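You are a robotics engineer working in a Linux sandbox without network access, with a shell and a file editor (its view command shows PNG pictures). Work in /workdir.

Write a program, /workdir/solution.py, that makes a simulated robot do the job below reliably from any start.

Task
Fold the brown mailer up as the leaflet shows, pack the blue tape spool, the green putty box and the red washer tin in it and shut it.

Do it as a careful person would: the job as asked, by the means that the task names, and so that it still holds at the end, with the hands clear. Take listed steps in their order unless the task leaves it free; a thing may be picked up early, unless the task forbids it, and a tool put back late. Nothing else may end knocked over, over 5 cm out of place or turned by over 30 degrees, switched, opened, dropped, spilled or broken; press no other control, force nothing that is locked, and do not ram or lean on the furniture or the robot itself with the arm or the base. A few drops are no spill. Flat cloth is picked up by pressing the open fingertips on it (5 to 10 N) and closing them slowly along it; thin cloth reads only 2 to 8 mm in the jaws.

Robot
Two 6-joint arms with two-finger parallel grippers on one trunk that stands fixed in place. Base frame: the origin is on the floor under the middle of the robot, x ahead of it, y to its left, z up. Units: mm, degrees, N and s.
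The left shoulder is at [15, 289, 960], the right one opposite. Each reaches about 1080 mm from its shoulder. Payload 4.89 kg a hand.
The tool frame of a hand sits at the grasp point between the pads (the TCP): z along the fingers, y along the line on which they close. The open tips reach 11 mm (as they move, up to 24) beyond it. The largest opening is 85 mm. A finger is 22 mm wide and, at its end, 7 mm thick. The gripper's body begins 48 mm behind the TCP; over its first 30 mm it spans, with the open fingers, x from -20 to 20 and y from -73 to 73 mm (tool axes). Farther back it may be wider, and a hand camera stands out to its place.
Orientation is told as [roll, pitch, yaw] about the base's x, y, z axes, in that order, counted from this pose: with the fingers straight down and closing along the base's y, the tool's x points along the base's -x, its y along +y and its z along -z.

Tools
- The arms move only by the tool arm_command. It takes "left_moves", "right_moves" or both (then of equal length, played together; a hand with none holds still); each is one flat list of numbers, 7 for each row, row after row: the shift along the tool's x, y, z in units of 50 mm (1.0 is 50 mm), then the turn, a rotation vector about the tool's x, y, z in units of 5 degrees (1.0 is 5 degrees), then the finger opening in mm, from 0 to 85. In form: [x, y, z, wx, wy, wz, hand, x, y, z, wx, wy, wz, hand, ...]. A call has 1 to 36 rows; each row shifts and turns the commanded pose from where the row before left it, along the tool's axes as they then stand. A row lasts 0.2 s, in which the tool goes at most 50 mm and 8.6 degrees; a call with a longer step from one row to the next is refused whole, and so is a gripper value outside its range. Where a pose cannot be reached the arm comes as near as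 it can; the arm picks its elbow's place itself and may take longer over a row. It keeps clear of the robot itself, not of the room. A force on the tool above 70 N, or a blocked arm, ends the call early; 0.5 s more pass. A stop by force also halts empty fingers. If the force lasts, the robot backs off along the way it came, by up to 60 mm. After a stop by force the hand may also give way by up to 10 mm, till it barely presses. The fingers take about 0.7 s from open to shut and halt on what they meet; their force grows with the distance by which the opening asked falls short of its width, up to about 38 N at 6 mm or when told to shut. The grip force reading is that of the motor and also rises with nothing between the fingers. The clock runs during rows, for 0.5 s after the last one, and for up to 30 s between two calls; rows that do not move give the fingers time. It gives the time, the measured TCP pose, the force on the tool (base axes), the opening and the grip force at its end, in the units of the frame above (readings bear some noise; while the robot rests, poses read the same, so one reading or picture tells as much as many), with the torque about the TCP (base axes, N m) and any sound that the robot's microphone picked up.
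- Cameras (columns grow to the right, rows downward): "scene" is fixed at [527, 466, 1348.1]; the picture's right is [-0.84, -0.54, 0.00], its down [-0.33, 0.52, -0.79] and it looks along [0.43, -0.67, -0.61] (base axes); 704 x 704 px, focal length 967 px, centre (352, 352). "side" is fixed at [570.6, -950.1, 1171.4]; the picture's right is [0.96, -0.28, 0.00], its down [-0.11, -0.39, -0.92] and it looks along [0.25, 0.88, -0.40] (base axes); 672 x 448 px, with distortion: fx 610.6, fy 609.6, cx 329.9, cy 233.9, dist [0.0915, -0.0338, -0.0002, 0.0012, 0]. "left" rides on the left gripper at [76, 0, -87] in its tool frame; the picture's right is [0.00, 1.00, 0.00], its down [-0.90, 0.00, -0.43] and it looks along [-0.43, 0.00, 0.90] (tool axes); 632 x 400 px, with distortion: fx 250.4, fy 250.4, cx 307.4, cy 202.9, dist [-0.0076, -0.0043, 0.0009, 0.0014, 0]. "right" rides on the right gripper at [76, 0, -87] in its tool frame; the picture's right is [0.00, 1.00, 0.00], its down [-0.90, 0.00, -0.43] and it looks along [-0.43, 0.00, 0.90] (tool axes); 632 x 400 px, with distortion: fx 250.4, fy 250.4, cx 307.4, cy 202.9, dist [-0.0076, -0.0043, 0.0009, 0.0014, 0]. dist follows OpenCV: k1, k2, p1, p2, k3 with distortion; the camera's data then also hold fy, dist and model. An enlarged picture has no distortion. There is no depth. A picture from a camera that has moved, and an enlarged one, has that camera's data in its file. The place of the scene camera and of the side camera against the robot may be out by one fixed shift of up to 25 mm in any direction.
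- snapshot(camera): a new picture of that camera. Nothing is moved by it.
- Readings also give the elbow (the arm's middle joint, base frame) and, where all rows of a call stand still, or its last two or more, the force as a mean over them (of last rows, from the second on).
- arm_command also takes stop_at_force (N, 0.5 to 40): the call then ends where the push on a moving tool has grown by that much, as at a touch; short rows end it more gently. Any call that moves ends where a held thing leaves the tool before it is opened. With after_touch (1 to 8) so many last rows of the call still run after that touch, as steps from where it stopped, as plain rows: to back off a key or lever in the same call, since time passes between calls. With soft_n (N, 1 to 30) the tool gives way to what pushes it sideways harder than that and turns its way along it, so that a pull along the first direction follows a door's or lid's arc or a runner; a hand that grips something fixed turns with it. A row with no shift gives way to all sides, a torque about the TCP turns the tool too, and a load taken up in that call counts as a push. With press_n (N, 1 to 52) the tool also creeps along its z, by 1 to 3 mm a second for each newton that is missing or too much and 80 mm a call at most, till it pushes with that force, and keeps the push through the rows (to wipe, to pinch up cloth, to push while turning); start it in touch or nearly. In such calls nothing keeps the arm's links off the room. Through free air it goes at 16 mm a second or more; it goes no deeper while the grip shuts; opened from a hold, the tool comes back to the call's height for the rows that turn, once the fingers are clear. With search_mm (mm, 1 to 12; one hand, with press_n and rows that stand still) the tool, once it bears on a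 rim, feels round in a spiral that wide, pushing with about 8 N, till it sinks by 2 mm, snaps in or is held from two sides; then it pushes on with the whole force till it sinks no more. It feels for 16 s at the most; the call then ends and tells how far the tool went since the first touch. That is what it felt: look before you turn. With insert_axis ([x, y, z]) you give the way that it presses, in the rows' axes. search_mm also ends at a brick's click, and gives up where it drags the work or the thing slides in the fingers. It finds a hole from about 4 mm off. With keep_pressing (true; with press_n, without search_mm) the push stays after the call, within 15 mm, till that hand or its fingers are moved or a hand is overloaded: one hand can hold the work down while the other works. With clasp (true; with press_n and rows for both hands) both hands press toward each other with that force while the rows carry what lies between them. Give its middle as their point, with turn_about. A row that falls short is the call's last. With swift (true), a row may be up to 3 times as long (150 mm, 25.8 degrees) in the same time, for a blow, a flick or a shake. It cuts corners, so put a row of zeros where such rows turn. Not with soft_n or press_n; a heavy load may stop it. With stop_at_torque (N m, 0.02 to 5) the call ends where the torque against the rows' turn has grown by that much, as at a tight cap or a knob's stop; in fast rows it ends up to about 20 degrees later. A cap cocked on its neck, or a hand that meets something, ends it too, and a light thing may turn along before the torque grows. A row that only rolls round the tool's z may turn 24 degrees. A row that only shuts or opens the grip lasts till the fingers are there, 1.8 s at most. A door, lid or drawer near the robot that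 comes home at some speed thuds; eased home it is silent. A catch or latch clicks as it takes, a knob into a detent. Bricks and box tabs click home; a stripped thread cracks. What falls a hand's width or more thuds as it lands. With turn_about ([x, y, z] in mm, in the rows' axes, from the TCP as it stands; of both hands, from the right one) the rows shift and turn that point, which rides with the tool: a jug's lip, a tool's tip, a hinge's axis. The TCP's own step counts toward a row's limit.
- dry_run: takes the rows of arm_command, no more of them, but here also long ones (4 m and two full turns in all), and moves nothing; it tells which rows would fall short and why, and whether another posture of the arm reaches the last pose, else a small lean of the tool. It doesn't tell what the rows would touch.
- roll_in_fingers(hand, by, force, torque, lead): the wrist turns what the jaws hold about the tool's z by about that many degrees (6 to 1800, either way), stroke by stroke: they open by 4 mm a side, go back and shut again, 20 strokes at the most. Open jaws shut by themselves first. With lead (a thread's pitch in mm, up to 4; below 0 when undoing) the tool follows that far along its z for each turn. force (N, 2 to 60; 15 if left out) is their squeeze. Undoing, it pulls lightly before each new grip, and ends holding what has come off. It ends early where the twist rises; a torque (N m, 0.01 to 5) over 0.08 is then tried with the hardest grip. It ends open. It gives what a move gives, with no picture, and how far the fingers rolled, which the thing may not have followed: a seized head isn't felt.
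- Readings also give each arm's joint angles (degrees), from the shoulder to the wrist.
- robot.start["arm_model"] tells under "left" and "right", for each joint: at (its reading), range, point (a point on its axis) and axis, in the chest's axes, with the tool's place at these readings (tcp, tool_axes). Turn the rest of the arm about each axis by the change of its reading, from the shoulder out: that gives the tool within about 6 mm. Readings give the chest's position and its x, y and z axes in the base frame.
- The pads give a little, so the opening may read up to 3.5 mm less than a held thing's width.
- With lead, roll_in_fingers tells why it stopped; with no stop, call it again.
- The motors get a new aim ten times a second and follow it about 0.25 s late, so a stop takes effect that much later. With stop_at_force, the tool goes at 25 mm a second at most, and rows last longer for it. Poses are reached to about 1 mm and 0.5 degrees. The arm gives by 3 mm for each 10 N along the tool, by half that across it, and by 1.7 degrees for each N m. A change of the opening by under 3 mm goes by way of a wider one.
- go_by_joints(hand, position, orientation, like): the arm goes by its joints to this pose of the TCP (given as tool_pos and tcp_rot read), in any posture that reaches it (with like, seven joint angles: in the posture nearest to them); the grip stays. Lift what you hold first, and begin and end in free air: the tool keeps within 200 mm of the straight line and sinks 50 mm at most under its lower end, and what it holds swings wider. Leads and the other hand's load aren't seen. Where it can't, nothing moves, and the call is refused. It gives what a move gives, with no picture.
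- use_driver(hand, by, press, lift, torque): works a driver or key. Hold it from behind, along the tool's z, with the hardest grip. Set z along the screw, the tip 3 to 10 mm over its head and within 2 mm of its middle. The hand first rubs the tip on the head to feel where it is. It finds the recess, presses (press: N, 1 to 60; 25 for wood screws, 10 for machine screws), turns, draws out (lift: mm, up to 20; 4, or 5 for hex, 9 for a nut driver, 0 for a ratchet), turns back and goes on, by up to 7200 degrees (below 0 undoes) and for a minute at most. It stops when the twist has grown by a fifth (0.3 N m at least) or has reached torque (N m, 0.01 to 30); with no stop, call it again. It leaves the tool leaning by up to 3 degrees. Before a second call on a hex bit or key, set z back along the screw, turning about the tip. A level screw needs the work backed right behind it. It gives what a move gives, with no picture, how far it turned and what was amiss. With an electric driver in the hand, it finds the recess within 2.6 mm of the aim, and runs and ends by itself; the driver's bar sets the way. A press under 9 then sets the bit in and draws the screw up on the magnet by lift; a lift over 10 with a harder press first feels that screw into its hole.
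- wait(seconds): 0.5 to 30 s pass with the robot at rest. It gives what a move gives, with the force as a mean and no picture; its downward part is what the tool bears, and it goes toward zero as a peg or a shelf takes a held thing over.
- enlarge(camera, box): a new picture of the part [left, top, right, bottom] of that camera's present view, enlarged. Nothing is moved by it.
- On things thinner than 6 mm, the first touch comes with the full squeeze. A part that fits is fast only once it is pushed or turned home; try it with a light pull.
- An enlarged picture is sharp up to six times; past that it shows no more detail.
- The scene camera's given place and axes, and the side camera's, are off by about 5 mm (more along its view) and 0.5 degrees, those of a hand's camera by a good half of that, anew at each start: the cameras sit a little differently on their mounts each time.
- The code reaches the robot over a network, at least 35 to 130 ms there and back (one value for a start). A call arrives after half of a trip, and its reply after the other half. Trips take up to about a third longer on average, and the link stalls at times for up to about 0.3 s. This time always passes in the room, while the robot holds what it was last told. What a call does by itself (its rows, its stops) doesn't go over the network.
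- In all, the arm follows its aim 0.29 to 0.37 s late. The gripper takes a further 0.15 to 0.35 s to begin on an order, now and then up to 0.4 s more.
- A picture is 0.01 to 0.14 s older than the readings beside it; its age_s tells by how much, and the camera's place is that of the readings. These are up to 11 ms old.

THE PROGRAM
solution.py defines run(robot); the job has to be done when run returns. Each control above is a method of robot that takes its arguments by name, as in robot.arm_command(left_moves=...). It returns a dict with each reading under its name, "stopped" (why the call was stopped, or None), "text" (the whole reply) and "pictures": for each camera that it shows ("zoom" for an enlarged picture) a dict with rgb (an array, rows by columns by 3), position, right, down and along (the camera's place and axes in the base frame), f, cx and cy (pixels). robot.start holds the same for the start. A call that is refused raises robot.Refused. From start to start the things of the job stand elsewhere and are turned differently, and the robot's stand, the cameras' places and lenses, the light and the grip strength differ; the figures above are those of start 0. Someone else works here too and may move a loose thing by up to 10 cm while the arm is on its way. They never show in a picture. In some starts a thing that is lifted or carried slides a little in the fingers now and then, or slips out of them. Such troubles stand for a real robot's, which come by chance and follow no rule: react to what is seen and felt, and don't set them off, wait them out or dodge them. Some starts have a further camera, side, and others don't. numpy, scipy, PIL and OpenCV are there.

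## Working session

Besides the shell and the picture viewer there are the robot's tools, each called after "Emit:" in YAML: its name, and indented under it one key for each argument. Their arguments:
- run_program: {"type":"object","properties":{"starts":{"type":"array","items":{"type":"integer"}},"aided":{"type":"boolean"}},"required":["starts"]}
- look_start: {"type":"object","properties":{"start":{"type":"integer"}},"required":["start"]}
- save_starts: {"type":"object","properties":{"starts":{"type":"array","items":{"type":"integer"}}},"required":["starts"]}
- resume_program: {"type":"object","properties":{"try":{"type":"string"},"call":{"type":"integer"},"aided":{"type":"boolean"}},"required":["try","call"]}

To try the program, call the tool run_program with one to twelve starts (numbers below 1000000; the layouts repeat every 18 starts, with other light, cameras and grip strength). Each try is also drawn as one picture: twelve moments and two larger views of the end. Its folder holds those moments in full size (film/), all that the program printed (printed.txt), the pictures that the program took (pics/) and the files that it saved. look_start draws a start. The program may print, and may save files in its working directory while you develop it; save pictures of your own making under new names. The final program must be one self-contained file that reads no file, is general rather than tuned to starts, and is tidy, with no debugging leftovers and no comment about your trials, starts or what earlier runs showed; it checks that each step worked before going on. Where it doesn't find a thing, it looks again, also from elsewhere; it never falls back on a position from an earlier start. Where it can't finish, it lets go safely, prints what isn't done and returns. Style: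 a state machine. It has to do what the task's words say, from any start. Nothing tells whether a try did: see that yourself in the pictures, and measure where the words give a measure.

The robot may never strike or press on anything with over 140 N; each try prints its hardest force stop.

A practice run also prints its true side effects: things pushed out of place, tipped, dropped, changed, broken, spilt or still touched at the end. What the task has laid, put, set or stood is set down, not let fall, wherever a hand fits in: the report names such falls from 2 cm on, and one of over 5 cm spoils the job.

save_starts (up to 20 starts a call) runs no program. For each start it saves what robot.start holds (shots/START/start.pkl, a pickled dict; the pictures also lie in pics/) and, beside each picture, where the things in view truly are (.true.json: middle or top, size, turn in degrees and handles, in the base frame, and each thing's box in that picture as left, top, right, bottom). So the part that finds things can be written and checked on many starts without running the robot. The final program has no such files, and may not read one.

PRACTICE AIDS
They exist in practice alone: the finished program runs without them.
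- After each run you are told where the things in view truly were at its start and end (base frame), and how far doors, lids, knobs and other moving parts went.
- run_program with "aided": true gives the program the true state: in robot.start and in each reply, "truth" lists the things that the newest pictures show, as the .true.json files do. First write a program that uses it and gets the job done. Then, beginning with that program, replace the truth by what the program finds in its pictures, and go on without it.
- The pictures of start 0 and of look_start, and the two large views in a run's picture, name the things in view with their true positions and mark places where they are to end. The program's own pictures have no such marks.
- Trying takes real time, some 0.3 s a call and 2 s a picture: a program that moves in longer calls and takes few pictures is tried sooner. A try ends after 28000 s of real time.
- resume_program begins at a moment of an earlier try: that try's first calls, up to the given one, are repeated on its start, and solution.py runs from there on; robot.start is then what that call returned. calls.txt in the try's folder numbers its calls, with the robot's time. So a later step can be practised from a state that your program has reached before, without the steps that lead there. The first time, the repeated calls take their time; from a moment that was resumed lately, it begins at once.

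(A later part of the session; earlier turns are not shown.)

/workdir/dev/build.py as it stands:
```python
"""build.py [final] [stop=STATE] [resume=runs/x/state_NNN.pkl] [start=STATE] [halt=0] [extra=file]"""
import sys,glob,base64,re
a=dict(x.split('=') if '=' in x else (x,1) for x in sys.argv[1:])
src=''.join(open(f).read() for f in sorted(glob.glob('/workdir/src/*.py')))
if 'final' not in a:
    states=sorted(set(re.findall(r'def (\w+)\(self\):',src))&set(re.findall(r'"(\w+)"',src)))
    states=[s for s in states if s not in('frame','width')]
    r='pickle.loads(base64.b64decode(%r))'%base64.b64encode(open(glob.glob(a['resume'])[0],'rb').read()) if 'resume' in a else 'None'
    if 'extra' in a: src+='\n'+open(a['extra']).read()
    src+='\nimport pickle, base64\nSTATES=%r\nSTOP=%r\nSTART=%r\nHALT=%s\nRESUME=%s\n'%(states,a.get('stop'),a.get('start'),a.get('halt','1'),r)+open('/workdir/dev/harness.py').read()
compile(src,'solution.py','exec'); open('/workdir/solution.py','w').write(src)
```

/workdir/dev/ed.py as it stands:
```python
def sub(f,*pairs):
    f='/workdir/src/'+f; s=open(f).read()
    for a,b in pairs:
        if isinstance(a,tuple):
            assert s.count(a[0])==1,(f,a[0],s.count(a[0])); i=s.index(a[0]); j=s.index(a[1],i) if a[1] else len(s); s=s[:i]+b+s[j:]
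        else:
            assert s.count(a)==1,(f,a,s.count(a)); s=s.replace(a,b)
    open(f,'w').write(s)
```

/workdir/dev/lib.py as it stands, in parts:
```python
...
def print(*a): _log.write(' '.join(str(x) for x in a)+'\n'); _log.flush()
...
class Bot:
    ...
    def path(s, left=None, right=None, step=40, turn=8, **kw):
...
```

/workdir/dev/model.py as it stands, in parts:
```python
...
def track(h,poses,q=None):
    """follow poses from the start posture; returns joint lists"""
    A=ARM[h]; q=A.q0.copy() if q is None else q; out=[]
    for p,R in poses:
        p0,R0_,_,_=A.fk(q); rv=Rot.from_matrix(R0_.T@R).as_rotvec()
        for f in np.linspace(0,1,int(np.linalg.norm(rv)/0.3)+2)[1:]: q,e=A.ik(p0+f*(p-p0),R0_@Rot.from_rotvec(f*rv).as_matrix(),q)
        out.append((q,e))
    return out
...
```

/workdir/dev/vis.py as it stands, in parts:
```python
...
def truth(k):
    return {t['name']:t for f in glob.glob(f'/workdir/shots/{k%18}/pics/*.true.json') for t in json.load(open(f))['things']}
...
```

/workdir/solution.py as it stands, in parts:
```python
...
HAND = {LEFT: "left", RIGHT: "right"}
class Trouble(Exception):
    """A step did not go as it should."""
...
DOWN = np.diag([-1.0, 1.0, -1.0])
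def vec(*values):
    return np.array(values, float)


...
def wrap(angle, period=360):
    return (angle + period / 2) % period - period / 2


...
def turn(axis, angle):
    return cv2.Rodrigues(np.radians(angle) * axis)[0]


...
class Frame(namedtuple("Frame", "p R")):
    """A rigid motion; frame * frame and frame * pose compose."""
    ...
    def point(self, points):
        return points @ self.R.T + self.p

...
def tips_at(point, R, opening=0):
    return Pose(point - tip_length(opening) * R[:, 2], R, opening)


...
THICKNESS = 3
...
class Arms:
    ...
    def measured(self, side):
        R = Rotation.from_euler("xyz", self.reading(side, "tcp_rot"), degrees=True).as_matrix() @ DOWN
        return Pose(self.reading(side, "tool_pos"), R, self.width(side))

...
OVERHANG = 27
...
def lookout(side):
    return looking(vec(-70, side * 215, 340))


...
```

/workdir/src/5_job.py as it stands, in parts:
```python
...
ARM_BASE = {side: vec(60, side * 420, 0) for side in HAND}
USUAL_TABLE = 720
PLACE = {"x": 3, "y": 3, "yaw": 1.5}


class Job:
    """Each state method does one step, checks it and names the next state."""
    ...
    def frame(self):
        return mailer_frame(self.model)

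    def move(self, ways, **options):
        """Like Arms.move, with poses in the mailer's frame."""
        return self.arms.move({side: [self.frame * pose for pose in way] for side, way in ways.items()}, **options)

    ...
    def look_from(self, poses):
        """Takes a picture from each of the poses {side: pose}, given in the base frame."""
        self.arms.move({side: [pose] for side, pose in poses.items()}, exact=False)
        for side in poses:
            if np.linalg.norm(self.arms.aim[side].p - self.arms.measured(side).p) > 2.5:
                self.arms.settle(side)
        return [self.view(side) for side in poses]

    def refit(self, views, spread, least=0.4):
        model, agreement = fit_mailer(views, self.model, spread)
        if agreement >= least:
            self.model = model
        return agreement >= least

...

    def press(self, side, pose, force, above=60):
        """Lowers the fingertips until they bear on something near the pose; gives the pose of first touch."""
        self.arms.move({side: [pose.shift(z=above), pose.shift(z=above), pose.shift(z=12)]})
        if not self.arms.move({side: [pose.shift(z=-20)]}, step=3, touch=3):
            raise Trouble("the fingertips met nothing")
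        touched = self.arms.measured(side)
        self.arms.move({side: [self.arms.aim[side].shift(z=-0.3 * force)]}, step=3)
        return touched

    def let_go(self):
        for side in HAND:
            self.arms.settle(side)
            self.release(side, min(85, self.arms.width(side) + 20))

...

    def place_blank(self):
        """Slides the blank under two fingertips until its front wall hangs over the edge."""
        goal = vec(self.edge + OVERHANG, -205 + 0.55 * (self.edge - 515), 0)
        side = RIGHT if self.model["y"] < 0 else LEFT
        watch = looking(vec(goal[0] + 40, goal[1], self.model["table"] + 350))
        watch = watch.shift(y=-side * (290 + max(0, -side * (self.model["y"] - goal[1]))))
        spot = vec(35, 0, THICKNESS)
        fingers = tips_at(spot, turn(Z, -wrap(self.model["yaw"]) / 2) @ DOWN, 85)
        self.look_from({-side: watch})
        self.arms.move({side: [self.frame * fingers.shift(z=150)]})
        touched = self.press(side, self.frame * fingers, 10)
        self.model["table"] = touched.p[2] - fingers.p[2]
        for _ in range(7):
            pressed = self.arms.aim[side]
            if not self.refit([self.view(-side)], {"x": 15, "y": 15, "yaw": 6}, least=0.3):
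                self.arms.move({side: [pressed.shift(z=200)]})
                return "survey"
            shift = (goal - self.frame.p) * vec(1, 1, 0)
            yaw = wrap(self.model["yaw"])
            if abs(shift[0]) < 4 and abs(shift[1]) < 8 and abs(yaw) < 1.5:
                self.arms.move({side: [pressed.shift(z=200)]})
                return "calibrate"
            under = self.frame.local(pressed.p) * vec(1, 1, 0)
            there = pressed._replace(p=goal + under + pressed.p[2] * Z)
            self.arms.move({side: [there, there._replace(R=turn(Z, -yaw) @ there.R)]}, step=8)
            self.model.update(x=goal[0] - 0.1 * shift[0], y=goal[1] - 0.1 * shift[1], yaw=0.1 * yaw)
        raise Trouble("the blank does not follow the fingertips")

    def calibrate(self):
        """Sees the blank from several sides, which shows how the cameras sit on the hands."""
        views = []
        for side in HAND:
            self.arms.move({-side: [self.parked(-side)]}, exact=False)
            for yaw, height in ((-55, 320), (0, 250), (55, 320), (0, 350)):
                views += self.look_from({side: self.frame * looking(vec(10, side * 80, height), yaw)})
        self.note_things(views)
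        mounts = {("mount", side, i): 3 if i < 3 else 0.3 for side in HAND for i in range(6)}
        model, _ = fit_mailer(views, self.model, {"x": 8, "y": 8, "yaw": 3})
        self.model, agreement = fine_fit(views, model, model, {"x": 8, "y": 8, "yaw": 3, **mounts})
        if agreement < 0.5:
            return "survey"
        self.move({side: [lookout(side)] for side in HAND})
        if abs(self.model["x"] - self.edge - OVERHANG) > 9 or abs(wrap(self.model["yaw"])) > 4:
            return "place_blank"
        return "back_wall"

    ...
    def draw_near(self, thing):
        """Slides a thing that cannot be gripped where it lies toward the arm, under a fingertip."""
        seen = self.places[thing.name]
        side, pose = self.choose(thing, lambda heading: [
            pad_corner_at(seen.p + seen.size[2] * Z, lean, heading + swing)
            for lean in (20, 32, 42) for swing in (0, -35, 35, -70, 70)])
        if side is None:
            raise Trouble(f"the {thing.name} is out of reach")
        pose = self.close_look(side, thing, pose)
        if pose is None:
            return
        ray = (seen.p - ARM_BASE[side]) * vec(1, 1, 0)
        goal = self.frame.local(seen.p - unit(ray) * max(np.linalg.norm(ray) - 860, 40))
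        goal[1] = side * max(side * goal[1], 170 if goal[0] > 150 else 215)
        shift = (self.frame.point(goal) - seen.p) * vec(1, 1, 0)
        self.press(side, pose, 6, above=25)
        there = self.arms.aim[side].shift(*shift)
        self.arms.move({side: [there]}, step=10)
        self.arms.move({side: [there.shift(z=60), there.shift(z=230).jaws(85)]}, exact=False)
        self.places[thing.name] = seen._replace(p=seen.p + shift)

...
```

```bash
cd /workdir; for s in 15 3; do sed -n '/place_blank call/,$p' runs/038_start$s/log.txt | cut -c1-120 | head -24; done; sed -n '/place_blank call/,$p' runs/038_start14/log.txt | cut -c1-120 | head -60; sed -n '/place_blank call/,/calibrate/p' runs/035_start0/log.txt | cut -c1-120; cat dev/e8.py; ls runs/038_start17 runs/038_start17/film runs/038_start17/pics
```

```text
== place_blank call 8 t 22.5 T 753,-179,721 y10 t0 
  . 9 l[746,142,972] F[0,0,0] w85.1 T 753,-179,721 y10 t0 
  . 11 r[786,-167,885] F[0,1,1] w85.2 T 753,-179,721 y10 t0 
  . 12 r[785,-167,744] F[0,0,0] w85.2 T 753,-179,721 y10 t0 
  . 13 r[786,-167,734] F[0,-1,2] w85.2 T 753,-179,721 y10 t0  ! stopped in row 6 (right hand): the force on the tool cha
  . 14 r[786,-167,734] F[-2,0,6] w85.6 T 753,-179,721 y10 t0 
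 fit 15 l q0.44 x=751.8 y=-177.6 yaw=10.0 err [-1.2  1.4 -0. ]
  . 16 r[683,-142,733] F[1,-1,8] w85.6 T 688,-169,721 y10 t0 
 fit 17 l q0.38 x=684.5 y=-166.1 yaw=9.1 err [-3.5  2.9 -0.9]
  . 18 r[649,-123,734] F[2,-1,9] w85.6 T 664,-159,721 y8 t0 
 fit 19 l q0.46 x=660.7 y=-156.1 yaw=7.0 err [-3.3  2.9 -1. ]
  . 20 r[640,-114,733] F[2,-2,7] w85.6 T 655,-154,721 y5 t0 
 fit 21 l q0.46 x=651.1 y=-150.2 yaw=4.4 err [-3.9  3.8 -0.6]
  . 22 r[638,-109,733] F[1,-1,8] w85.9 T 651,-152,721 y4 t0 
 fit 23 l q0.49 x=647.9 y=-148.3 yaw=2.9 err [-3.1  3.7 -1.1]
  . 24 r[638,-108,734] F[2,-3,7] w86.0 T 651,-152,721 y3 t0 
 fit 25 l q0.49 x=647.5 y=-147.9 yaw=2.5 err [-3.5  4.1 -0.5]
  . 26 r[640,-106,733] F[-1,-2,9] w86.0 T 651,-151,721 y3 t0 
 fit 27 l q0.49 x=647.7 y=-147.7 yaw=2.3 err [-3.3  3.3 -0.7]
  . 28 r[641,-106,733] F[1,-3,8] w85.4 T 651,-151,721 y3 t0 
TROUBLE place_blank the blank does not follow the fingertips
== end 28 45.2 T 651,-151,721 y3 t0  edge 620.1 table 719.662515012012 mounts [0. 0. 0. 0. 0. 0. 0. 0. 0. 0. 0. 0.]
== place_blank call 8 t 24.9 T 719,-122,721 y-13 t0 
  . 9 l[746,168,971] F[0,0,1] w85.2 T 719,-122,721 y-13 t0 
  . 11 r[753,-130,883] F[0,1,1] w85.2 T 719,-122,721 y-13 t0 
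  . 12 r[754,-130,745] F[1,0,1] w85.2 T 719,-122,721 y-13 t0 
  . 13 r[754,-131,734] F[0,0,1] w85.2 T 720,-122,721 y-14 t0  ! stopped in row 6 (right hand): the force on the tool cha
  . 14 r[755,-130,734] F[-3,0,5] w85.6 T 720,-122,721 y-14 t0 
 fit 15 l q0.45 x=718.0 y=-124.2 yaw=-13.8 err [-2.  -2.2  0.2]
  . 16 r[685,-144,734] F[0,0,7] w85.6 T 673,-127,721 y-13 t0 
 fit 17 l q0.61 x=672.5 y=-132.8 yaw=-12.3 err [-0.5 -5.8  0.7]
  . 18 r[661,-157,734] F[0,0,7] w85.6 T 655,-135,721 y-11 t0 
 fit 19 l q0.62 x=653.7 y=-141.1 yaw=-11.0 err [-1.3 -6.1  0. ]
  . 20 r[657,-161,734] F[0,2,7] w85.6 T 652,-137,721 y-10 t0 
 fit 21 l q0.64 x=650.6 y=-143.1 yaw=-10.1 err [-1.4 -6.1 -0.1]
  . 22 r[656,-164,734] F[0,0,8] w85.6 T 650,-139,721 y-10 t0 
 fit 23 l q0.66 x=649.3 y=-144.4 yaw=-9.5 err [-0.7 -5.4  0.5]
  . 24 r[658,-165,734] F[0,0,8] w85.6 T 650,-140,721 y-10 t0 
 fit 25 l q0.66 x=649.0 y=-145.1 yaw=-9.3 err [-1.  -5.1  0.7]
  . 26 r[659,-166,734] F[0,0,8] w85.6 T 650,-140,721 y-9 t0 
 fit 27 l q0.65 x=648.8 y=-145.2 yaw=-9.2 err [-1.2 -5.2 -0.2]
  . 28 r[660,-166,734] F[-1,1,5] w85.6 T 650,-140,721 y-9 t0 
TROUBLE place_blank the blank does not follow the fingertips
== end 28 48.4 T 650,-140,721 y-9 t0  edge 620.1 table 719.962515012012 mounts [0. 0. 0. 0. 0. 0. 0. 0. 0. 0. 0. 0.]
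== place_blank call 7 t 20.2 T 746,-256,721 y108 t0 
  . 8 l[697,116,970] F[0,-1,0] w84.7 T 746,-256,721 y108 t0 
  . 10 r[729,-219,882] F[0,0,-1] w85.2 T 746,-256,721 y108 t0 
  . 11 r[730,-222,744] F[0,0,0] w85.2 T 746,-256,721 y108 t0 
  . 12 r[731,-221,734] F[0,0,1] w85.2 T 746,-256,721 y108 t0  ! stopped in row 6 (right hand): the force on the tool cha
  . 13 r[731,-221,734] F[-2,-1,8] w85.2 T 746,-256,721 y108 t0 
 fit 14 l q0.76 x=741.6 y=-252.7 yaw=108.1 err [-4.4  3.3  0.1]
  . 15 r[632,-176,733] F[-1,0,8] w86.5 T 680,-234,722 y103 t0 
 fit 16 l q0.06 x=608.4 y=-194.3 yaw=-3.3 err [ -71.6   39.7 -106.3]
  . 17 r[630,-176,927] F[-1,0,0] w85.2 T 680,-234,722 y103 t0 
== survey call 17 t 38.7 T 680,-234,722 y103 t0 
  . 18 l[729,130,1015] F[0,0,0] w84.7 r[768,-260,1015] F[0,0,0] w85.2 T 680,-234,722 y103 t0 
 fit 20 lr q0.43 x=675.0 y=-230.2 yaw=102.4 err [-5.   3.8 -0.6]
 see 20 l blue 0.14 [772.4 158.6] -6 0.20 [773.7 159. ] 113 true [777.0, 155.0, 728.0] 142.0 0
 see 20 r blue 0.13 [774.3 146.3] 128 true [777.0, 155.0, 728.0] 142.0 0
 see 20 l red 0.24 [923.8  41.5] 63 0.76 [913.9  45.1] 67 ODD true [927.0, 38.0, 728.0] -141.0 0
 see 20 r red 0.23 [922.3  34.1] 119 0.71 [914.   22.1] 147 ODD true [927.0, 38.0, 728.0] -141.0 0
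== place_blank call 20 t 41.0 T 680,-234,722 y103 t0 
  . 21 l[697,115,971] F[0,1,-1] w84.7 T 680,-234,722 y103 t0 
  . 23 r[668,-196,886] F[0,1,0] w85.2 T 680,-234,722 y103 t0 
  . 24 r[667,-197,746] F[0,1,0] w85.2 T 680,-234,722 y103 t0 
  . 25 r[667,-197,734] F[0,1,1] w85.2 T 680,-234,721 y102 t0  ! stopped in row 6 (right hand): the force on the tool cha
  . 26 r[668,-197,734] F[-2,-1,7] w85.3 T 680,-234,721 y103 t0 
 fit 27 l q0.77 x=674.5 y=-229.7 yaw=102.5 err [-5.5  4.3 -0.5]
  . 28 r[632,-177,733] F[2,-3,8] w86.0 T 657,-223,722 y100 t0 
 fit 29 l q0.07 x=589.5 y=-194.5 yaw=-3.4 err [ -67.5   28.5 -103.4]
  . 30 r[630,-177,932] F[-1,0,0] w85.1 T 657,-223,722 y100 t0 
== survey call 30 t 59.2 T 657,-223,722 y100 t0 
  . 31 l[729,131,1016] F[0,0,0] w84.7 r[766,-260,1016] F[1,1,0] w85.1 T 657,-223,722 y100 t0 
 fit 33 lr q0.44 x=652.2 y=-220.3 yaw=100.2 err [-4.8  2.7  0.2]
 see 33 l blue 0.14 [772.1 158.5] 114 0.19 [773.4 158.9] -51 true [777.0, 155.0, 728.0] 142.0 0
 see 33 r blue 0.12 [774.5 146.4] 68 true [777.0, 155.0, 728.0] 142.0 0
 see 33 l red 0.24 [923.3  41.5] 123 0.81 [913.3  45.1] 67 ODD true [927.0, 38.0, 728.0] -141.0 0
 see 33 r red 0.24 [922.3  34.3] 119 0.72 [914.   22.3] -30 ODD true [927.0, 38.0, 728.0] -141.0 0
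== place_blank call 33 t 61.3 T 657,-223,722 y100 t0 
  . 34 l[698,115,970] F[-1,0,0] w84.7 T 657,-223,722 y100 t0 
  . 36 r[649,-187,885] F[1,0,-1] w85.1 T 657,-223,722 y100 t0 
  . 37 r[649,-188,746] F[0,0,1] w85.1 T 657,-223,722 y100 t0 
  . 38 r[650,-187,734] F[0,0,0] w85.1 T 657,-223,721 y100 t0  ! stopped in row 6 (right hand): the force on the tool cha
  . 39 r[650,-187,734] F[1,0,7] w85.7 T 657,-223,721 y100 t0 
 fit 40 l q0.71 x=651.7 y=-219.1 yaw=99.9 err [-5.3  3.9 -0.1]
  . 41 r[633,-176,733] F[-1,-2,8] w86.0 T 641,-216,721 y97 t0 
 fit 42 l q0.09 x=578.7 y=-203.6 yaw=-2.4 err [-62.3  12.4 -99.4]
  . 43 r[632,-176,929] F[0,-1,0] w84.7 T 641,-216,722 y97 t0 
== survey call 43 t 79.1 T 641,-216,722 y97 t0 
  . 44 l[730,130,1014] F[0,1,-1] w84.7 r[769,-260,1015] F[-1,0,1] w84.7 T 641,-216,722 y97 t0 
 fit 46 lr q0.45 x=636.0 y=-213.4 yaw=97.3 err [-5.   2.6  0.3]
 see 46 l blue 0.10 [772.5 158.8] 84 0.22 [773.8 159.2] -51 true [777.0, 155.0, 728.0] 142.0 0
 see 46 r blue 0.15 [774.1 146.4] 7 true [777.0, 155.0, 728.0] 142.0 0
 see 46 l red 0.24 [923.7  41.5] 4 0.78 [913.8  45.2] 67 ODD true [927.0, 38.0, 728.0] -141.0 0
 see 46 r red 0.26 [922.3  34. ] 59 0.72 [914.  22.] 149 ODD true [927.0, 38.0, 728.0] -141.0 0
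== place_blank call 46 t 81.3 T 641,-216,722 y97 t0 
  . 47 l[698,115,970] F[-1,0,0] w84.7 T 641,-216,722 y97 t0 
  . 49 r[635,-180,886] F[0,0,0] w84.7 T 641,-216,722 y97 t0 
  . 50 r[634,-180,746] F[1,0,0] w84.7 T 641,-216,722 y97 t0 
  . 51 r[634,-180,734] F[1,-1,1] w84.7 T 641,-216,721 y97 t0  ! stopped in row 6 (right hand): the force on the tool cha
  . 52 r[634,-180,733] F[-2,-1,7] w85.5 T 641,-216,721 y97 t0 
 fit 53 l q0.71 x=635.5 y=-212.2 yaw=97.0 err [-5.5  3.8  0. ]
  . 54 r[634,-176,733] F[-1,-1,8] w85.5 T 636,-211,721 y95 t0 
 fit 55 l q0.11 x=575.7 y=-171.8 yaw=1.3 err [-60.3  39.2 -93.7]
== place_blank call 8 t 24.3 T 720,-198,721 y5 t0 
  . 9 l[747,141,970] F[1,1,1] w84.7 T 720,-198,721 y5 t0 
  . 11 r[757,-195,882] F[1,0,0] w85.2 T 720,-198,721 y5 t0 
  . 12 r[758,-195,745] F[0,0,0] w85.2 T 720,-198,721 y5 t0 
  . 13 r[758,-196,734] F[0,0,0] w85.2 T 720,-198,721 y5 t0  ! stopped in row 6 (right hand): the force on the tool chang
  . 14 r[758,-196,734] F[-1,-1,7] w85.2 T 720,-198,721 y5 t0 
 fit 15 l q0.58 x=719.3 y=-203.4 yaw=4.9 err [-0.7 -5.4 -0.1]
  . 16 r[686,-144,733] F[1,-2,7] w85.4 T 668,-168,721 y2 t0 
 fit 17 l q0.66 x=667.7 y=-172.3 yaw=2.0 err [-0.3 -4.3 -0. ]
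  . 18 r[668,-119,734] F[0,-1,7] w85.4 T 654,-153,721 y1 t0 
 fit 19 l q0.69 x=653.5 y=-157.4 yaw=0.4 err [-0.5 -4.4 -0.6]
  . 20 r[662,-108,734] F[2,-1,7] w85.4 T 650,-147,721 y0 t0 
 fit 21 l q0.71 x=649.1 y=-151.6 yaw=0.1 err [-0.9 -4.6  0.1]
  . 22 r[658,-109,933] F[0,0,0] w85.0 T 649,-147,722 y0 t0 
== calibrate call 22 t 42.8 T 649,-147,722 y0 t0 
def main(robot):
    b=Bot(robot); h='left'; EDGE=622
    c=V(720,-198,720); M=rz(5); R=M@R0
    b.path(left=[(c+V(0,0,100),R,85),(c+V(0,0,18),R,85)],right=[(V(550,-520,950),None,None)])
    b.last=robot.arm_command(left_moves=[0,0,0,0,0,0,85]*5,press_n=10); b.show('press',[h]); b.sync(h)
    b.go(h,V(648,-170,b.cmd[h][0][2]),R0,step=5); b.show('drag',[h])
    c,M=tframe(b); b.go(h,b.cmd[h][0]+V(EDGE+35-c[0],0,0),step=5)
    b.go(h,V(650,-170,850)); b.show('up',[h])
    c,M=tframe(b)
    def hold(a,r,v=35):
        Q=M@ry(a); return c+M@V(-54,v,1.5)+Q@V(-r,0,0),Q@axes(V(1,0,0),V(0,1,0))
    b.path(left=[hold(90,140)+(30,),hold(45,140)+(30,),hold(0,110)+(30,),hold(0,30)+(30,)])
    b.path(left=[hold(0,12.5)+(30,)],stop_at_force=3); b.show('in',[h])
    b.go(h,g=0); b.last=robot.wait(seconds=1); b.show('grip',[h])
    c=c+V(0,0,120); b.path(left=[hold(0,12.5)+(0,)],step=15); b.show('lift',[h])
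    c=V(600,-170,840); M=np.eye(3); b.path(left=[hold(0,12.5)+(0,)],step=15); b.show('there',[h])
    def push(a,dv=0,do=0):
        f=lambda *y:np.interp(a,[0,45,90,130,155],y)
        be=f(0,5,35,45,45); R=M@ry(-min(a,90))@axes(V(-S(be),C(be),f(.12,.15,.15,.05,0)),V(0,0,1)); r=f(100,100,85,55,50); off=f(13,13,13,14,7)+do
        tp=c+M@V(54+r*C(a)+off*S(a),-f(90,90,80,65,65)-dv,1.5+r*S(a)-off*C(a))
        return tp-24*R[:,2],R,0
    b.path(right=[push(90,200),push(45,150),push(0,80,30),push(0,0,30)]); b.show('under')
    robot.snapshot(camera='side')
    for lo,hi in ((0,30),(30,60),(60,90),(90,130),(130,155)):
        b.path(right=[push(x) for x in np.arange(lo,hi+1,5)]); b.last=robot.wait(seconds=0.5); b.show(hi)
    robot.snapshot(camera='side')
    b.path(right=[push(x) for x in np.arange(155,59,-10)]+[push(60,120)]); b.last=robot.wait(seconds=1); b.show('rel')
    robot.snapshot(camera='side')
runs/038_start17:
calls.txt
film
film.png
fit_003.pkl
fit_014.pkl
fit_016.pkl
fit_018.pkl
fit_020.pkl
fit_022.pkl
fit_024.pkl
fit_026.pkl
log.txt
pics
printed.txt
solution.py
state_000.pkl
state_003.pkl
state_007.pkl

runs/038_start17/film:
00_0s.png
01_10s.png
02_10s.png
03_17s.png
04_17s.png
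05_24s.png
06_24s.png
07_34s.png
08_34s.png
09_40s.png
10_40s.png
11_45s.png

runs/038_start17/pics:
000_left.json
000_left.png
000_right.json
000_right.png
000_scene.json
000_scene.png
000_side.json
000_side.png
002_left.json
002_left.png
003_right.json
003_right.png
011_left.json
011_left.png
017_left.json
017_left.png
020_left.json
020_left.png
022_left.json
022_left.png
024_left.json
024_left.png
027_left.json
027_left.png
029_left.json
029_left.png
031_left.json
031_left.png
```

```bash
cd /workdir; grep -l "EDGE=622" runs/*/solution.py | head; for f in $(grep -l "b.show('drag'" runs/*/solution.py); do d=$(dirname $f); echo $d; grep -A2 -E "press|drag|^up" $d/log.txt $d/printed.txt 2>/dev/null| cut -c1-200 | head -12; done; python3 - <<'E'
exec(open('dev/vis.py').read())
for k in range(18):
    T=truth(k); m=T['brown mailer']
    print(k,m['centre'][:2],round(wrap(m['yaw']+90)),[(n.split()[0],t['centre'][:2]) for n,t in T.items() if n in('blue tape spool','green putty box','red washer tin') or 'leaflet' in n])
print(T.keys())
E
```

```text
runs/016_start0/solution.py
runs/017_start0/solution.py
runs/022_start0/solution.py
runs/009_start0
runs/009_start0/log.txt:press t 4.6 r: [719.6, -198.5, 733.4] [0.0, -0.1, 4.9] F[-2.9, -2.3, 13.1] w85.7
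runs/009_start0/log.txt-      T [720.0, -198.0, 721.0] -85.0 0 
runs/009_start0/log.txt:drag t 6.9 r: [663.0, -150.9, 733.0] [-0.5, -0.4, 0.4] F[3.3, -2.3, 9.9] w86.7
runs/009_start0/log.txt-      T [677.0, -171.0, 721.0] -90.0 0 fw=0 lbe=0 lfe=0 rfe=0 row=0
runs/009_start0/log.txt-      T [677.0, -171.0, 721.0] -90.0 0 fw=0 lbe=0 lfe=0 rfe=0 row=0
runs/011_start0
runs/011_start0/log.txt:press t 5.0 l: [719.7, -199.1, 733.6] [0.0, -0.1, 4.8] F[0.0, 0.7, 4.6] w85.1
runs/011_start0/log.txt-      T [720.0, -198.0, 721.0] -85.0 0 
runs/011_start0/log.txt:drag t 8.4 l: [670.7, -150.2, 733.6] [0.0, 0.0, 0.4] F[1.7, -1.2, 4.7] w85.6
runs/011_start0/log.txt-      T [685.0, -174.0, 721.0] -88.0 0 
runs/011_start0/log.txt-      T [685.0, -174.0, 722.0] -88.0 0 
runs/012_start0
runs/012_start0/log.txt:press t 5.0 l: [719.8, -199.6, 733.1] [0.1, -0.3, 4.8] F[-6.6, 5.7, 22.9] w85.6
runs/012_start0/log.txt-      T [720.0, -199.0, 721.0] -85.0 0 
runs/012_start0/log.txt-STOP stopped in row 6 (left hand): the force 
runs/012_start0/log.txt:drag t 6.6 l: [710.6, -197.5, 733.0] [-0.5, -0.7, 3.9] F[-0.5, 0.1, 3.3] w85.8
runs/012_start0/log.txt-      T [711.0, -198.0, 721.0] -85.0 0 
runs/012_start0/log.txt-grip t 15.2 l: [595.3, -167.8, 721.1] [90.0, -0.1, -85.4] F[-17.8, 1.2, 4.9] w2.9
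runs/013_start0
runs/013_start0/log.txt:press t 5.0 l: [719.8, -199.2, 733.4] [0.0, -0.2, 4.8] F[-3.3, 3.4, 9.3] w85.6
runs/013_start0/log.txt-      T [720.0, -198.0, 721.0] -85.0 0 
runs/013_start0/log.txt:drag t 6.2 l: [706.4, -197.5, 733.3] [-0.3, -0.3, 4.9] F[3.6, 1.2, 6.9] w86.2
runs/013_start0/log.txt-      T [708.0, -198.0, 721.0] -85.0 0 
runs/013_start0/log.txt:drag t 7.5 l: [692.1, -196.7, 733.0] [-0.3, -0.4, 4.9] F[3.4, -0.6, 8.9] w86.4
runs/013_start0/log.txt-      T [695.0, -199.0, 721.0] -85.0 0 
runs/013_start0/log.txt:drag t 8.8 l: [677.3, -197.8, 732.0] [-0.3, -0.3, 4.9] F[3.8, 0.7, 8.1] w87.2
runs/013_start0/log.txt-      T [681.0, -199.0, 721.0] -85.0 0 
runs/013_start0/log.txt:drag t 10.1 l: [662.1, -198.7, 731.7] [-0.2, -0.3, 4.9] F[3.4, 0.9, 7.5] w87.2
runs/013_start0/log.txt-      T [668.0, -201.0, 721.0] -85.0 0 
runs/013_start0/log.txt-STOP stopped in row 3 (left hand): the held thing left the tool; the commanded pose is now the measured one
runs/014_start0
runs/014_start0/log.txt:press t 5.0 l: [719.9, -199.6, 733.5] [0.0, -0.1, 4.8] F[-2.3, 2.5, 8.9] w85.6
runs/014_start0/log.txt-      T [720.0, -199.0, 721.0] -85.0 0 
runs/014_start0/log.txt:drag t 7.9 l: [679.6, -170.7, 732.9] [-0.6, -0.3, 0.3] F[2.8, -1.5, 7.6] w86.0
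runs/014_start0/log.txt-      T [686.0, -183.0, 721.0] -88.0 0 
runs/014_start0/log.txt-grip t 16.1 l: [579.2, -145.4, 720.1] [91.2, -0.2, -87.6] F[0.7, 1.2, 14.3] w2.8
runs/016_start0
runs/016_start0/log.txt:press t 5.0 l: [719.9, -199.6, 733.5] [-0.1, -0.2, 4.7] F[-2.7, 2.8, 9.0] w85.6
runs/016_start0/log.txt-      T [720.0, -198.0, 721.0] -85.0 0 
runs/016_start0/log.txt:drag t 8.8 l: [651.0, -170.7, 733.0] [-0.3, -0.3, 0.8] F[3.0, -0.9, 7.7] w86.0
runs/016_start0/log.txt-      T [661.0, -184.0, 721.0] -89.0 0 
runs/016_start0/log.txt:up t 11.2 l: [650.6, -170.1, 843.5] [0.0, 0.0, 0.6] F[0.3, 0.8, 0.2] w85.1
runs/016_start0/log.txt-      T [657.0, -183.0, 721.0] -89.0 0 
runs/016_start0/log.txt-in t 18.4 l: [590.3, -150.6, 716.5] [89.9, 0.2, -88.6] F[-0.4, -0.7, 0.6] w29.5
0 [720.0, -198.0] 5 [('blue', [920.0, 23.0]), ('green', [873.0, -464.0]), ('red', [1035.0, 33.0])]
1 [715.0, -234.0] 3 [('blue', [997.0, -26.0]), ('green', [947.0, -469.0]), ('red', [876.0, 116.0])]
2 [761.0, -304.0] 17 [('blue', [881.0, 124.0]), ('green', [912.0, -446.0]), ('red', [869.0, -60.0])]
3 [719.0, -122.0] -13 [('blue', [941.0, 37.0]), ('green', [966.0, -466.0]), ('red', [1007.0, -96.0])]
4 [705.0, -67.0] 4 [('blue', [995.0, 132.0]), ('green', [914.0, -307.0]), ('red', [815.0, 152.0])]
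5 [785.0, -57.0] -18 [('blue', [835.0, 240.0]), ('green', [862.0, -365.0]), ('red', [960.0, 193.0])]
6 [673.0, -175.0] -1 [('blue', [871.0, 153.0]), ('green', [812.0, -443.0]), ('red', [951.0, 4.0])]
7 [696.0, -150.0] 17 [('blue', [861.0, 174.0]), ('green', [844.0, -326.0]), ('red', [917.0, 66.0])]
8 [718.0, -131.0] 19 [('blue', [885.0, 96.0]), ('green', [876.0, -330.0]), ('red', [900.0, 181.0])]
9 [737.0, -153.0] -18 [('blue', [1005.0, 178.0]), ('green', [885.0, -359.0]), ('red', [933.0, 7.0])]
10 [717.0, -97.0] -1 [('blue', [913.0, 82.0]), ('green', [876.0, -390.0]), ('red', [888.0, 268.0])]
11 [754.0, -132.0] 0 [('blue', [941.0, 178.0]), ('green', [895.0, -365.0]), ('red', [926.0, 70.0])]
12 [689.0, -134.0] -17 [('blue', [723.0, 144.0]), ('green', [1037.0, -410.0]), ('red', [880.0, 64.0])]
13 [778.0, -160.0] -29 [('blue', [762.0, 104.0]), ('green', [1044.0, -368.0]), ('red', [981.0, 3.0])]
14 [746.0, -256.0] 108 [('blue', [777.0, 155.0]), ('green', [847.0, -405.0]), ('red', [927.0, 38.0])]
15 [753.0, -179.0] 10 [('blue', [725.0, 163.0]), ('green', [976.0, -334.0]), ('red', [1024.0, 134.0])]
16 [755.0, -101.0] -2 [('blue', [899.0, 216.0]), ('green', [960.0, -400.0]), ('red', [1042.0, 50.0])]
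17 [692.0, -206.0] -17 [('blue', [915.0, -11.0]), ('green', [893.0, -398.0]), ('red', [794.0, 152.0])]
dict_keys(['brown mailer', 'blue tape spool', 'brown mailer inside', 'green putty box', 'red washer tin', 'brown mailer right inner wall', 'brown mailer right wall top', 'brown mailer right outer wall', 'brown mailer right back ear', 'brown mailer left inner wall', 'brown mailer left front ear', 'brown mailer left wall top', 'brown mailer right front ear', 'brown mailer right lid wing', 'brown mailer left outer wall', 'brown mailer back wall'])
```

View /workdir/runs/038_start14/pics/000_scene.png

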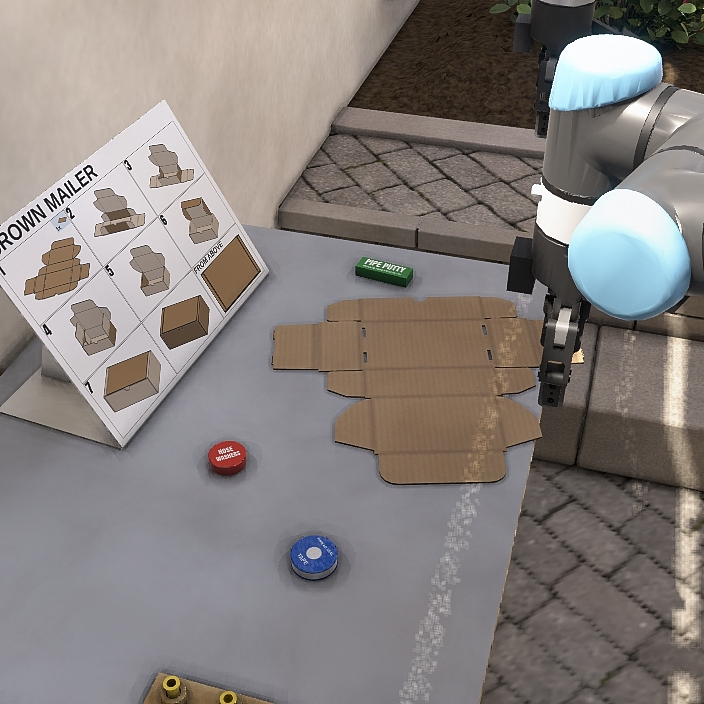

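```bash
cd /workdir; for s in 14 17 15 3; do ls -l --time-style=full-iso runs/038_start$s/{solution.py,state_000.pkl,log.txt} | awk '{print $7,$9}' | cut -c1-8,19-; done; tail -1 runs/038_start14/log.txt
cat > /tmp/e.py <<'E'
import sys; sys.path.insert(0,'/workdir/dev')
from ed import sub
sub('5_job.py',
(('    def press(self, side','    def let_go'),'''    def press(self, poses, force, above=60):
        """Lowers fingertips until they bear on something near the poses {side: pose}; tells how much higher that was."""
        self.arms.move({side: [pose.shift(z=above), pose.shift(z=above), pose.shift(z=10)] for side, pose in poses.items()})
        heights = []
        for side, pose in poses.items():
            if not self.arms.move({side: [pose.shift(z=-15)]}, step=3, touch=3):
                raise Trouble("the fingertips met nothing")
            heights.append(self.arms.measured(side).p[2] - pose.p[2])
        self.arms.move({side: [self.arms.aim[side].shift(z=-0.3 * force)] for side in poses})
        return min(heights)

'''),
(('    def place_blank(self','    def calibrate'),'''    def place_blank(self):
        """Slides and turns the blank, under a fingertip of each hand, a stretch toward the table's edge."""
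        yaw, start = wrap(self.model["yaw"]), self.frame.p
        goal = vec(self.edge + (OVERHANG if abs(yaw) < 35 else 90), -205 + 0.55 * (self.edge - 515), start[2])
        shift = goal - start
        if abs(shift[0]) < 4 and abs(shift[1]) < 12 and abs(yaw) < 2:
            return "calibrate"
        share = min(1 / FOLLOWING, 130 / (np.linalg.norm(shift) + 3 * abs(yaw)))
        tracks = [[Frame(start + part * shift, turn(Z, (1 - part) * yaw)).point(spot) for part in np.linspace(0, share, 4)]
                  for spot in DRAG_SPOTS]
        ways = {}
        for side in sorted(HAND, key=lambda side: -side * start[1]):
            usable = [track for track in tracks if all(
                point[0] > self.edge + 18 and np.linalg.norm((point - ARM_BASE[side])[:2]) < 905 for point in track)
                and all(np.linalg.norm(track[0] - way[0].p) > 200 for way in ways.values())]
            if usable:
                ways[side] = [tips_at(point, DOWN) for point in max(usable, key=lambda track: side * track[0][1])]
        if not ways:
            raise Trouble("the blank is out of reach")
        self.model["table"] += self.press({side: way[0] for side, way in ways.items()}, 8)
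        self.arms.move({side: [pose.shift(z=self.arms.aim[side].p[2] - pose.p[2]) for pose in way]
                        for side, way in ways.items()}, step=8)
        self.arms.move({side: [self.arms.aim[side].shift(z=60)] for side in ways})
        x, y, _ = start + FOLLOWING * share * shift
        self.model.update(x=x, y=y, yaw=(1 - FOLLOWING * share) * yaw)
        views = self.look_from({side: lookout(side).shift(*self.frame.p) for side in HAND})
        return "place_blank" if self.refit(views, {"x": 15, "y": 15, "yaw": 6}, least=0.3) else "survey"

'''),
('self.press(side, pose, 6, above=25)','self.press({side: pose}, 6, above=25)'),
('PLACE = {"x": 3, "y": 3, "yaw": 1.5}\n','''PLACE = {"x": 3, "y": 3, "yaw": 1.5}
DRAG_SPOTS = [vec(x, side * y, THICKNESS) for x, y in ((20, 160), (170, 50), (-55, 30)) for side in HAND]
FOLLOWING = 0.8
'''))
E
python3 /tmp/e.py; python3 dev/build.py stop=back_wall
```

```text
23:30:47 runs/038_start14/log.txt
22:50:29 runs/038_start14/solution.py
22:50:31 runs/038_start14/state_000.pkl
22:52:02 runs/038_start17/log.txt
22:50:28 runs/038_start17/solution.py
22:50:31 runs/038_start17/state_000.pkl
22:52:04 runs/038_start15/log.txt
22:50:28 runs/038_start15/solution.py
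22:50:31 runs/038_start15/state_000.pkl
22:52:07 runs/038_start3/log.txt
22:50:28 runs/038_start3/solution.py
22:50:31 runs/038_start3/state_000.pkl
== end 775 1093.1 T 597,-192,721 y20 t0  edge 570.0 table 719.7625150120119 mounts [0. 0. 0. 0. 0. 0. 0. 0. 0. 0. 0. 0.]
```

Emit:
run_program:
  starts: [14,13,2]
  aided: true

```text
start 14: the program ran to its end; ended at 226 s after 131 calls; force stops 0; side effects: none; picture: runs/039_start14/film.png
truly, at the start (base frame, mm): brown mailer middle [746.0, -256.0, 721.0], turned 18.0 degrees; blue tape spool middle [777.0, 155.0, 728.0], turned 142.0 degrees; brown mailer inside top [745.0, -253.0, 723.0], turned 18.0 degrees; green putty box middle [847.0, -405.0, 729.0], turned 173.0 degrees; red washer tin middle [927.0, 38.0, 728.0], turned -141.0 degrees; brown mailer left front ear middle [663.0, -369.0, 721.0], turned to -0.0 degrees (shut 90.0, open 0.0); brown mailer left wall top middle [599.0, -304.0, 721.0], turned to -0.0 degrees (shut 90.0, open 0.0); brown mailer left outer wall middle [629.0, -294.0, 721.0], turned to -0.0 degrees (shut 90.0, open 0.0); brown mailer left inner wall middle [568.0, -314.0, 721.0], turned to -0.0 degrees (shut 90.0, open 0.0); brown mailer tuck flap middle [672.0, -26.0, 721.0], turned to -0.0 degrees (shut 90.0, open 0.0); brown mailer front wall middle [771.0, -335.0, 721.0], turned to 0.0 degrees (shut 90.0, open 0.0); brown mailer left back ear middle [613.0, -214.0, 721.0], turned to 0.0 degrees (shut 90.0, open 0.0); brown mailer left lid wing middle [597.0, -131.0, 721.0], turned to 0.0 degrees (shut 90.0, open 0.0); brown mailer lid middle [696.0, -100.0, 721.0], turned to -0.0 degrees (shut 90.0, open 0.0); brown mailer back wall middle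 [721.0, -177.0, 721.0], turned to -0.0 degrees (shut 90.0, open 0.0); brown mailer right lid wing middle [794.0, -68.0, 721.0], turned to 0.0 degrees (shut 90.0, open 0.0)
truly, at the end (base frame, mm): brown mailer middle [606.0, -179.0, 722.0], turned -89.0 degrees; blue tape spool middle [777.0, 155.0, 728.0], turned 142.0 degrees; brown mailer inside top [610.0, -179.0, 723.0], turned -89.0 degrees; green putty box middle [844.0, -415.0, 729.0], turned -179.0 degrees; red washer tin middle [927.0, 38.0, 728.0], turned -141.0 degrees; brown mailer left inner wall middle [601.0, 7.0, 722.0], turned to 0.3 degrees (shut 90.0, open 0.0); brown mailer right inner wall middle [610.0, -366.0, 722.0], turned to 0.2 degrees (shut 90.0, open 0.0); brown mailer left wall top middle [602.0, -25.0, 722.0], turned to -0.3 degrees (shut 90.0, open 0.0); brown mailer right wall top middle [610.0, -334.0, 721.0], turned to -0.0 degrees (shut 90.0, open 0.0); brown mailer right outer wall middle [609.0, -302.0, 722.0], turned to -0.0 degrees (shut 90.0, open 0.0); brown mailer left outer wall middle [603.0, -57.0, 722.0], turned to 0.0 degrees (shut 90.0, open 0.0); brown mailer right front ear middle [527.0, -295.0, 722.0], turned to 0.0 degrees (shut 90.0, open 0.0); brown mailer left front ear middle [521.0, -68.0, 722.0], turned to 0.1 degrees (shut 90.0, open 0.0); brown mailer left back ear middle [685.0, -64.0, 722.0], turned to 0.1 degrees (shut 90.0, open 0.0); brown mailer right back ear middle [690.0, -291.0, 722.0], turned to 0.2 degrees (shut 90.0, open 0.0); brown mailer left lid wing middle [768.0, -72.0, 722.0], turned to 0.1 degrees (shut 90.0, open 0.0)
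truly, parts that move: brown mailer left front ear turns from 90 (shut) to 0 (open) degrees: -0 at the start, -0 to 0.1 on the way, 0.1 at the end; brown mailer left wall top turns from 90 (shut) to 0 (open) degrees: -0 at the start, -0.3 to -0 on the way, -0.3 at the end; brown mailer left outer wall turns from 90 (shut) to 0 (open) degrees: -0 at the start, -0 to 0.1 on the way, 0 at the end; brown mailer left inner wall turns from 90 (shut) to 0 (open) degrees: -0 at the start, -0 to 0.3 on the way, 0.3 at the end; brown mailer tuck flap turns from 90 (shut) to 0 (open) degrees: -0 at the start, -0 to 0.1 on the way, 0.1 at the end; brown mailer front wall turns from 90 (shut) to 0 (open) degrees: 0 at the start, 0 to 0.1 on the way, 0 at the end; brown mailer left back ear turns from 90 (shut) to 0 (open) degrees: 0 at the start, 0 to 0.1 on the way, 0.1 at the end; brown mailer left lid wing turns from 90 (shut) to 0 (open) degrees: 0 at the start, 0 to 0.2 on the way, 0.1 at the end

start 13: the program ran to its end; ended at 133 s after 80 calls; force stops 0; side effects: none; picture: runs/039_start13/film.png
truly, at the start (base frame, mm): brown mailer middle [778.0, -160.0, 721.0], turned -119.0 degrees; blue tape spool middle [762.0, 104.0, 728.0], turned 10.0 degrees; brown mailer inside top [782.0, -162.0, 723.0], turned -119.0 degrees; green putty box middle [1044.0, -368.0, 729.0], turned -34.0 degrees; red washer tin middle [981.0, 3.0, 728.0], turned -18.0 degrees; brown mailer right inner wall middle [688.0, -323.0, 721.0], turned to 0.0 degrees (shut 90.0, open 0.0); brown mailer right wall top middle [703.0, -295.0, 721.0], turned to 0.0 degrees (shut 90.0, open 0.0); brown mailer right front ear middle [652.0, -219.0, 721.0], turned to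 -0.0 degrees (shut 90.0, open 0.0); brown mailer right outer wall middle [719.0, -267.0, 721.0], turned to -0.0 degrees (shut 90.0, open 0.0); brown mailer right back ear middle [795.0, -298.0, 721.0], turned to 0.0 degrees (shut 90.0, open 0.0); brown mailer left front ear middle [762.0, -21.0, 721.0], turned to -0.0 degrees (shut 90.0, open 0.0); brown mailer front wall middle [706.0, -119.0, 721.0], turned to 0.0 degrees (shut 90.0, open 0.0); brown mailer right lid wing middle [873.0, -330.0, 721.0], turned to 0.0 degrees (shut 90.0, open 0.0); brown mailer back wall middle [851.0, -200.0, 721.0], turned to -0.0 degrees (shut 90.0, open 0.0); brown mailer left outer wall middle [838.0, -52.0, 721.0], turned to -0.0 degrees (shut 90.0, open 0.0); brown mailer left wall top middle [853.0, -24.0, 721.0], turned to 0.0 degrees (shut 90.0, open 0.0)
truly, at the end (base frame, mm): brown mailer middle [651.0, -146.0, 722.0], turned -91.0 degrees; blue tape spool middle [762.0, 104.0, 728.0], turned 10.0 degrees; brown mailer inside top [655.0, -146.0, 723.0], turned -91.0 degrees; green putty box middle [1044.0, -368.0, 729.0], turned -34.0 degrees; red washer tin middle [981.0, 3.0, 728.0], turned -18.0 degrees; brown mailer left inner wall middle [653.0, 41.0, 722.0], turned to 0.2 degrees (shut 90.0, open 0.0); brown mailer right inner wall middle [649.0, -333.0, 722.0], turned to 0.2 degrees (shut 90.0, open 0.0); brown mailer left wall top middle [653.0, 9.0, 722.0], turned to -0.1 degrees (shut 90.0, open 0.0); brown mailer right wall top middle [650.0, -301.0, 722.0], turned to -0.2 degrees (shut 90.0, open 0.0); brown mailer left outer wall middle [652.0, -24.0, 722.0], turned to 0.0 degrees (shut 90.0, open 0.0); brown mailer right outer wall middle [650.0, -269.0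, 722.0], turned to 0.0 degrees (shut 90.0, open 0.0); brown mailer left front ear middle [571.0, -32.0, 722.0], turned to 0.0 degrees (shut 90.0, open 0.0); brown mailer right front ear middle [568.0, -259.0, 722.0], turned to 0.0 degrees (shut 90.0, open 0.0); brown mailer left back ear middle [734.0, -33.0, 722.0], turned to 0.0 degrees (shut 90.0, open 0.0); brown mailer right back ear middle [732.0, -260.0, 722.0], turned to 0.0 degrees (shut 90.0, open 0.0); brown mailer left lid wing middle [817.0, -44.0, 722.0], turned to 0.0 degrees (shut 90.0, open 0.0)
truly, parts that move: brown mailer right inner wall turns from 90 (shut) to 0 (open) degrees: 0 at the start, 0 to 0.2 on the way, 0.2 at the end; brown mailer right wall top turns from 90 (shut) to 0 (open) degrees: 0 at the start, -0.2 to 0 on the way, -0.2 at the end; brown mailer right front ear turns from 90 (shut) to 0 (open) degrees: -0 at the start, -0 to -0 on the way, 0 at the end; brown mailer right outer wall turns from 90 (shut) to 0 (open) degrees: -0 at the start, -0 to -0 on the way, 0 at the end; brown mailer right back ear turns from 90 (shut) to 0 (open) degrees: 0 at the start, 0 to 0 on the way, 0 at the end; brown mailer left front ear turns from 90 (shut) to 0 (open) degrees: -0 at the start, -0 to -0 on the way, 0 at the end; brown mailer front wall turns from 90 (shut) to 0 (open) degrees: 0 at the start, 0 to 0 on the way, 0 at the end; brown mailer right lid wing turns from 90 (shut) to 0 (open) degrees: 0 at the start, 0 to 0 on the way, 0 at the end

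start 2: the program ran to its end; ended at 103 s after 62 calls; force stops 0; side effects: none; picture: runs/039_start2/film.png
truly, at the start (base frame, mm): brown mailer middle [761.0, -304.0, 721.0], turned -73.0 degrees; blue tape spool middle [881.0, 124.0, 728.0], turned 109.0 degrees; brown mailer inside top [765.0, -303.0, 723.0], turned -73.0 degrees; green putty box middle [912.0, -446.0, 729.0], turned -89.0 degrees; red washer tin middle [869.0, -60.0, 728.0], turned 1.0 degrees; yellow screen middle [737.0, 305.0, 741.0], turned -90.0 degrees; brown mailer front wall middle [682.0, -327.0, 721.0], turned to 0.0 degrees (shut 90.0, open 0.0); yellow screen middle [795.0, 305.0, 741.0], turned -90.0 degrees; brown mailer left inner wall middle [708.0, -125.0, 721.0], turned to 0.0 degrees (shut 90.0, open 0.0); screen board middle [795.0, 305.0, 729.0], turned -90.0 degrees; brown mailer left front ear middle [650.0, -218.0, 721.0], turned to -0.0 degrees (shut 90.0, open 0.0); red nozzle middle [680.0, 416.0, 731.0], turned -90.0 degrees; brown mailer right front ear middle [715.0, -436.0, 721.0], turned to -0.0 degrees (shut 90.0, open 0.0); brown mailer left wall top middle [717.0, -155.0, 721.0], turned to 0.0 degrees (shut 90.0, open 0.0); flush cap middle [755.0, 400.0, 733.0], turned -90.0 degrees; yellow screen middle [853.0, 305.0, 741.0], turned -90.0 degrees
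truly, at the end (base frame, mm): brown mailer middle [605.0, -175.0, 722.0], turned -89.0 degrees; blue tape spool middle [881.0, 124.0, 728.0], turned 109.0 degrees; brown mailer inside top [609.0, -175.0, 723.0], turned -89.0 degrees; green putty box middle [912.0, -446.0, 729.0], turned -89.0 degrees; red washer tin middle [869.0, -59.0, 728.0], turned -1.0 degrees; brown mailer left inner wall middle [601.0, 11.0, 722.0], turned to 0.2 degrees (shut 90.0, open 0.0); brown mailer right inner wall middle [609.0, -362.0, 722.0], turned to 0.2 degrees (shut 90.0, open 0.0); brown mailer left wall top middle [602.0, -20.0, 722.0], turned to -0.2 degrees (shut 90.0, open 0.0); brown mailer right wall top middle [608.0, -330.0, 722.0], turned to -0.1 degrees (shut 90.0, open 0.0); brown mailer left outer wall middle [602.0, -53.0, 722.0], turned to 0.0 degrees (shut 90.0, open 0.0); brown mailer right outer wall middle [607.0, -298.0, 722.0], turned to 0.0 degrees (shut 90.0, open 0.0); brown mailer left front ear middle [521.0, -63.0, 722.0], turned to 0.0 degrees (shut 90.0, open 0.0); brown mailer right front ear middle [526.0, -290.0, 722.0], turned to 0.0 degrees (shut 90.0, open 0.0); brown mailer right back ear middle [689.0, -287.0, 722.0], turned to 0.0 degrees (shut 90.0, open 0.0); brown mailer left back ear middle [684.0, -60.0, 722.0], turned to 0.0 degrees (shut 90.0, open 0.0); brown mailer right lid wing middle [772.0, -275.0, 722.0], turned to 0.0 degrees (shut 90.0, open 0.0)
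truly, parts that move: brown mailer front wall turns from 90 (shut) to 0 (open) degrees: 0 at the start, 0 to 0 on the way, 0 at the end; brown mailer left inner wall turns from 90 (shut) to 0 (open) degrees: 0 at the start, 0 to 0.2 on the way, 0.2 at the end; brown mailer left front ear turns from 90 (shut) to 0 (open) degrees: -0 at the start, -0 to -0 on the way, 0 at the end; brown mailer right front ear turns from 90 (shut) to 0 (open) degrees: -0 at the start, -0 to -0 on the way, 0 at the end; brown mailer left wall top turns from 90 (shut) to 0 (open) degrees: 0 at the start, -0.2 to 0 on the way, -0.2 at the end; brown mailer back wall turns from 90 (shut) to 0 (open) degrees: -0 at the start, -0 to -0 on the way, 0 at the end; brown mailer left outer wall turns from 90 (shut) to 0 (open) degrees: -0 at the start, -0 to -0 on the way, 0 at the end; brown mailer left back ear turns from 90 (shut) to 0 (open) degrees: 0 at the start, 0 to 0 on the way, 0 at the end
```

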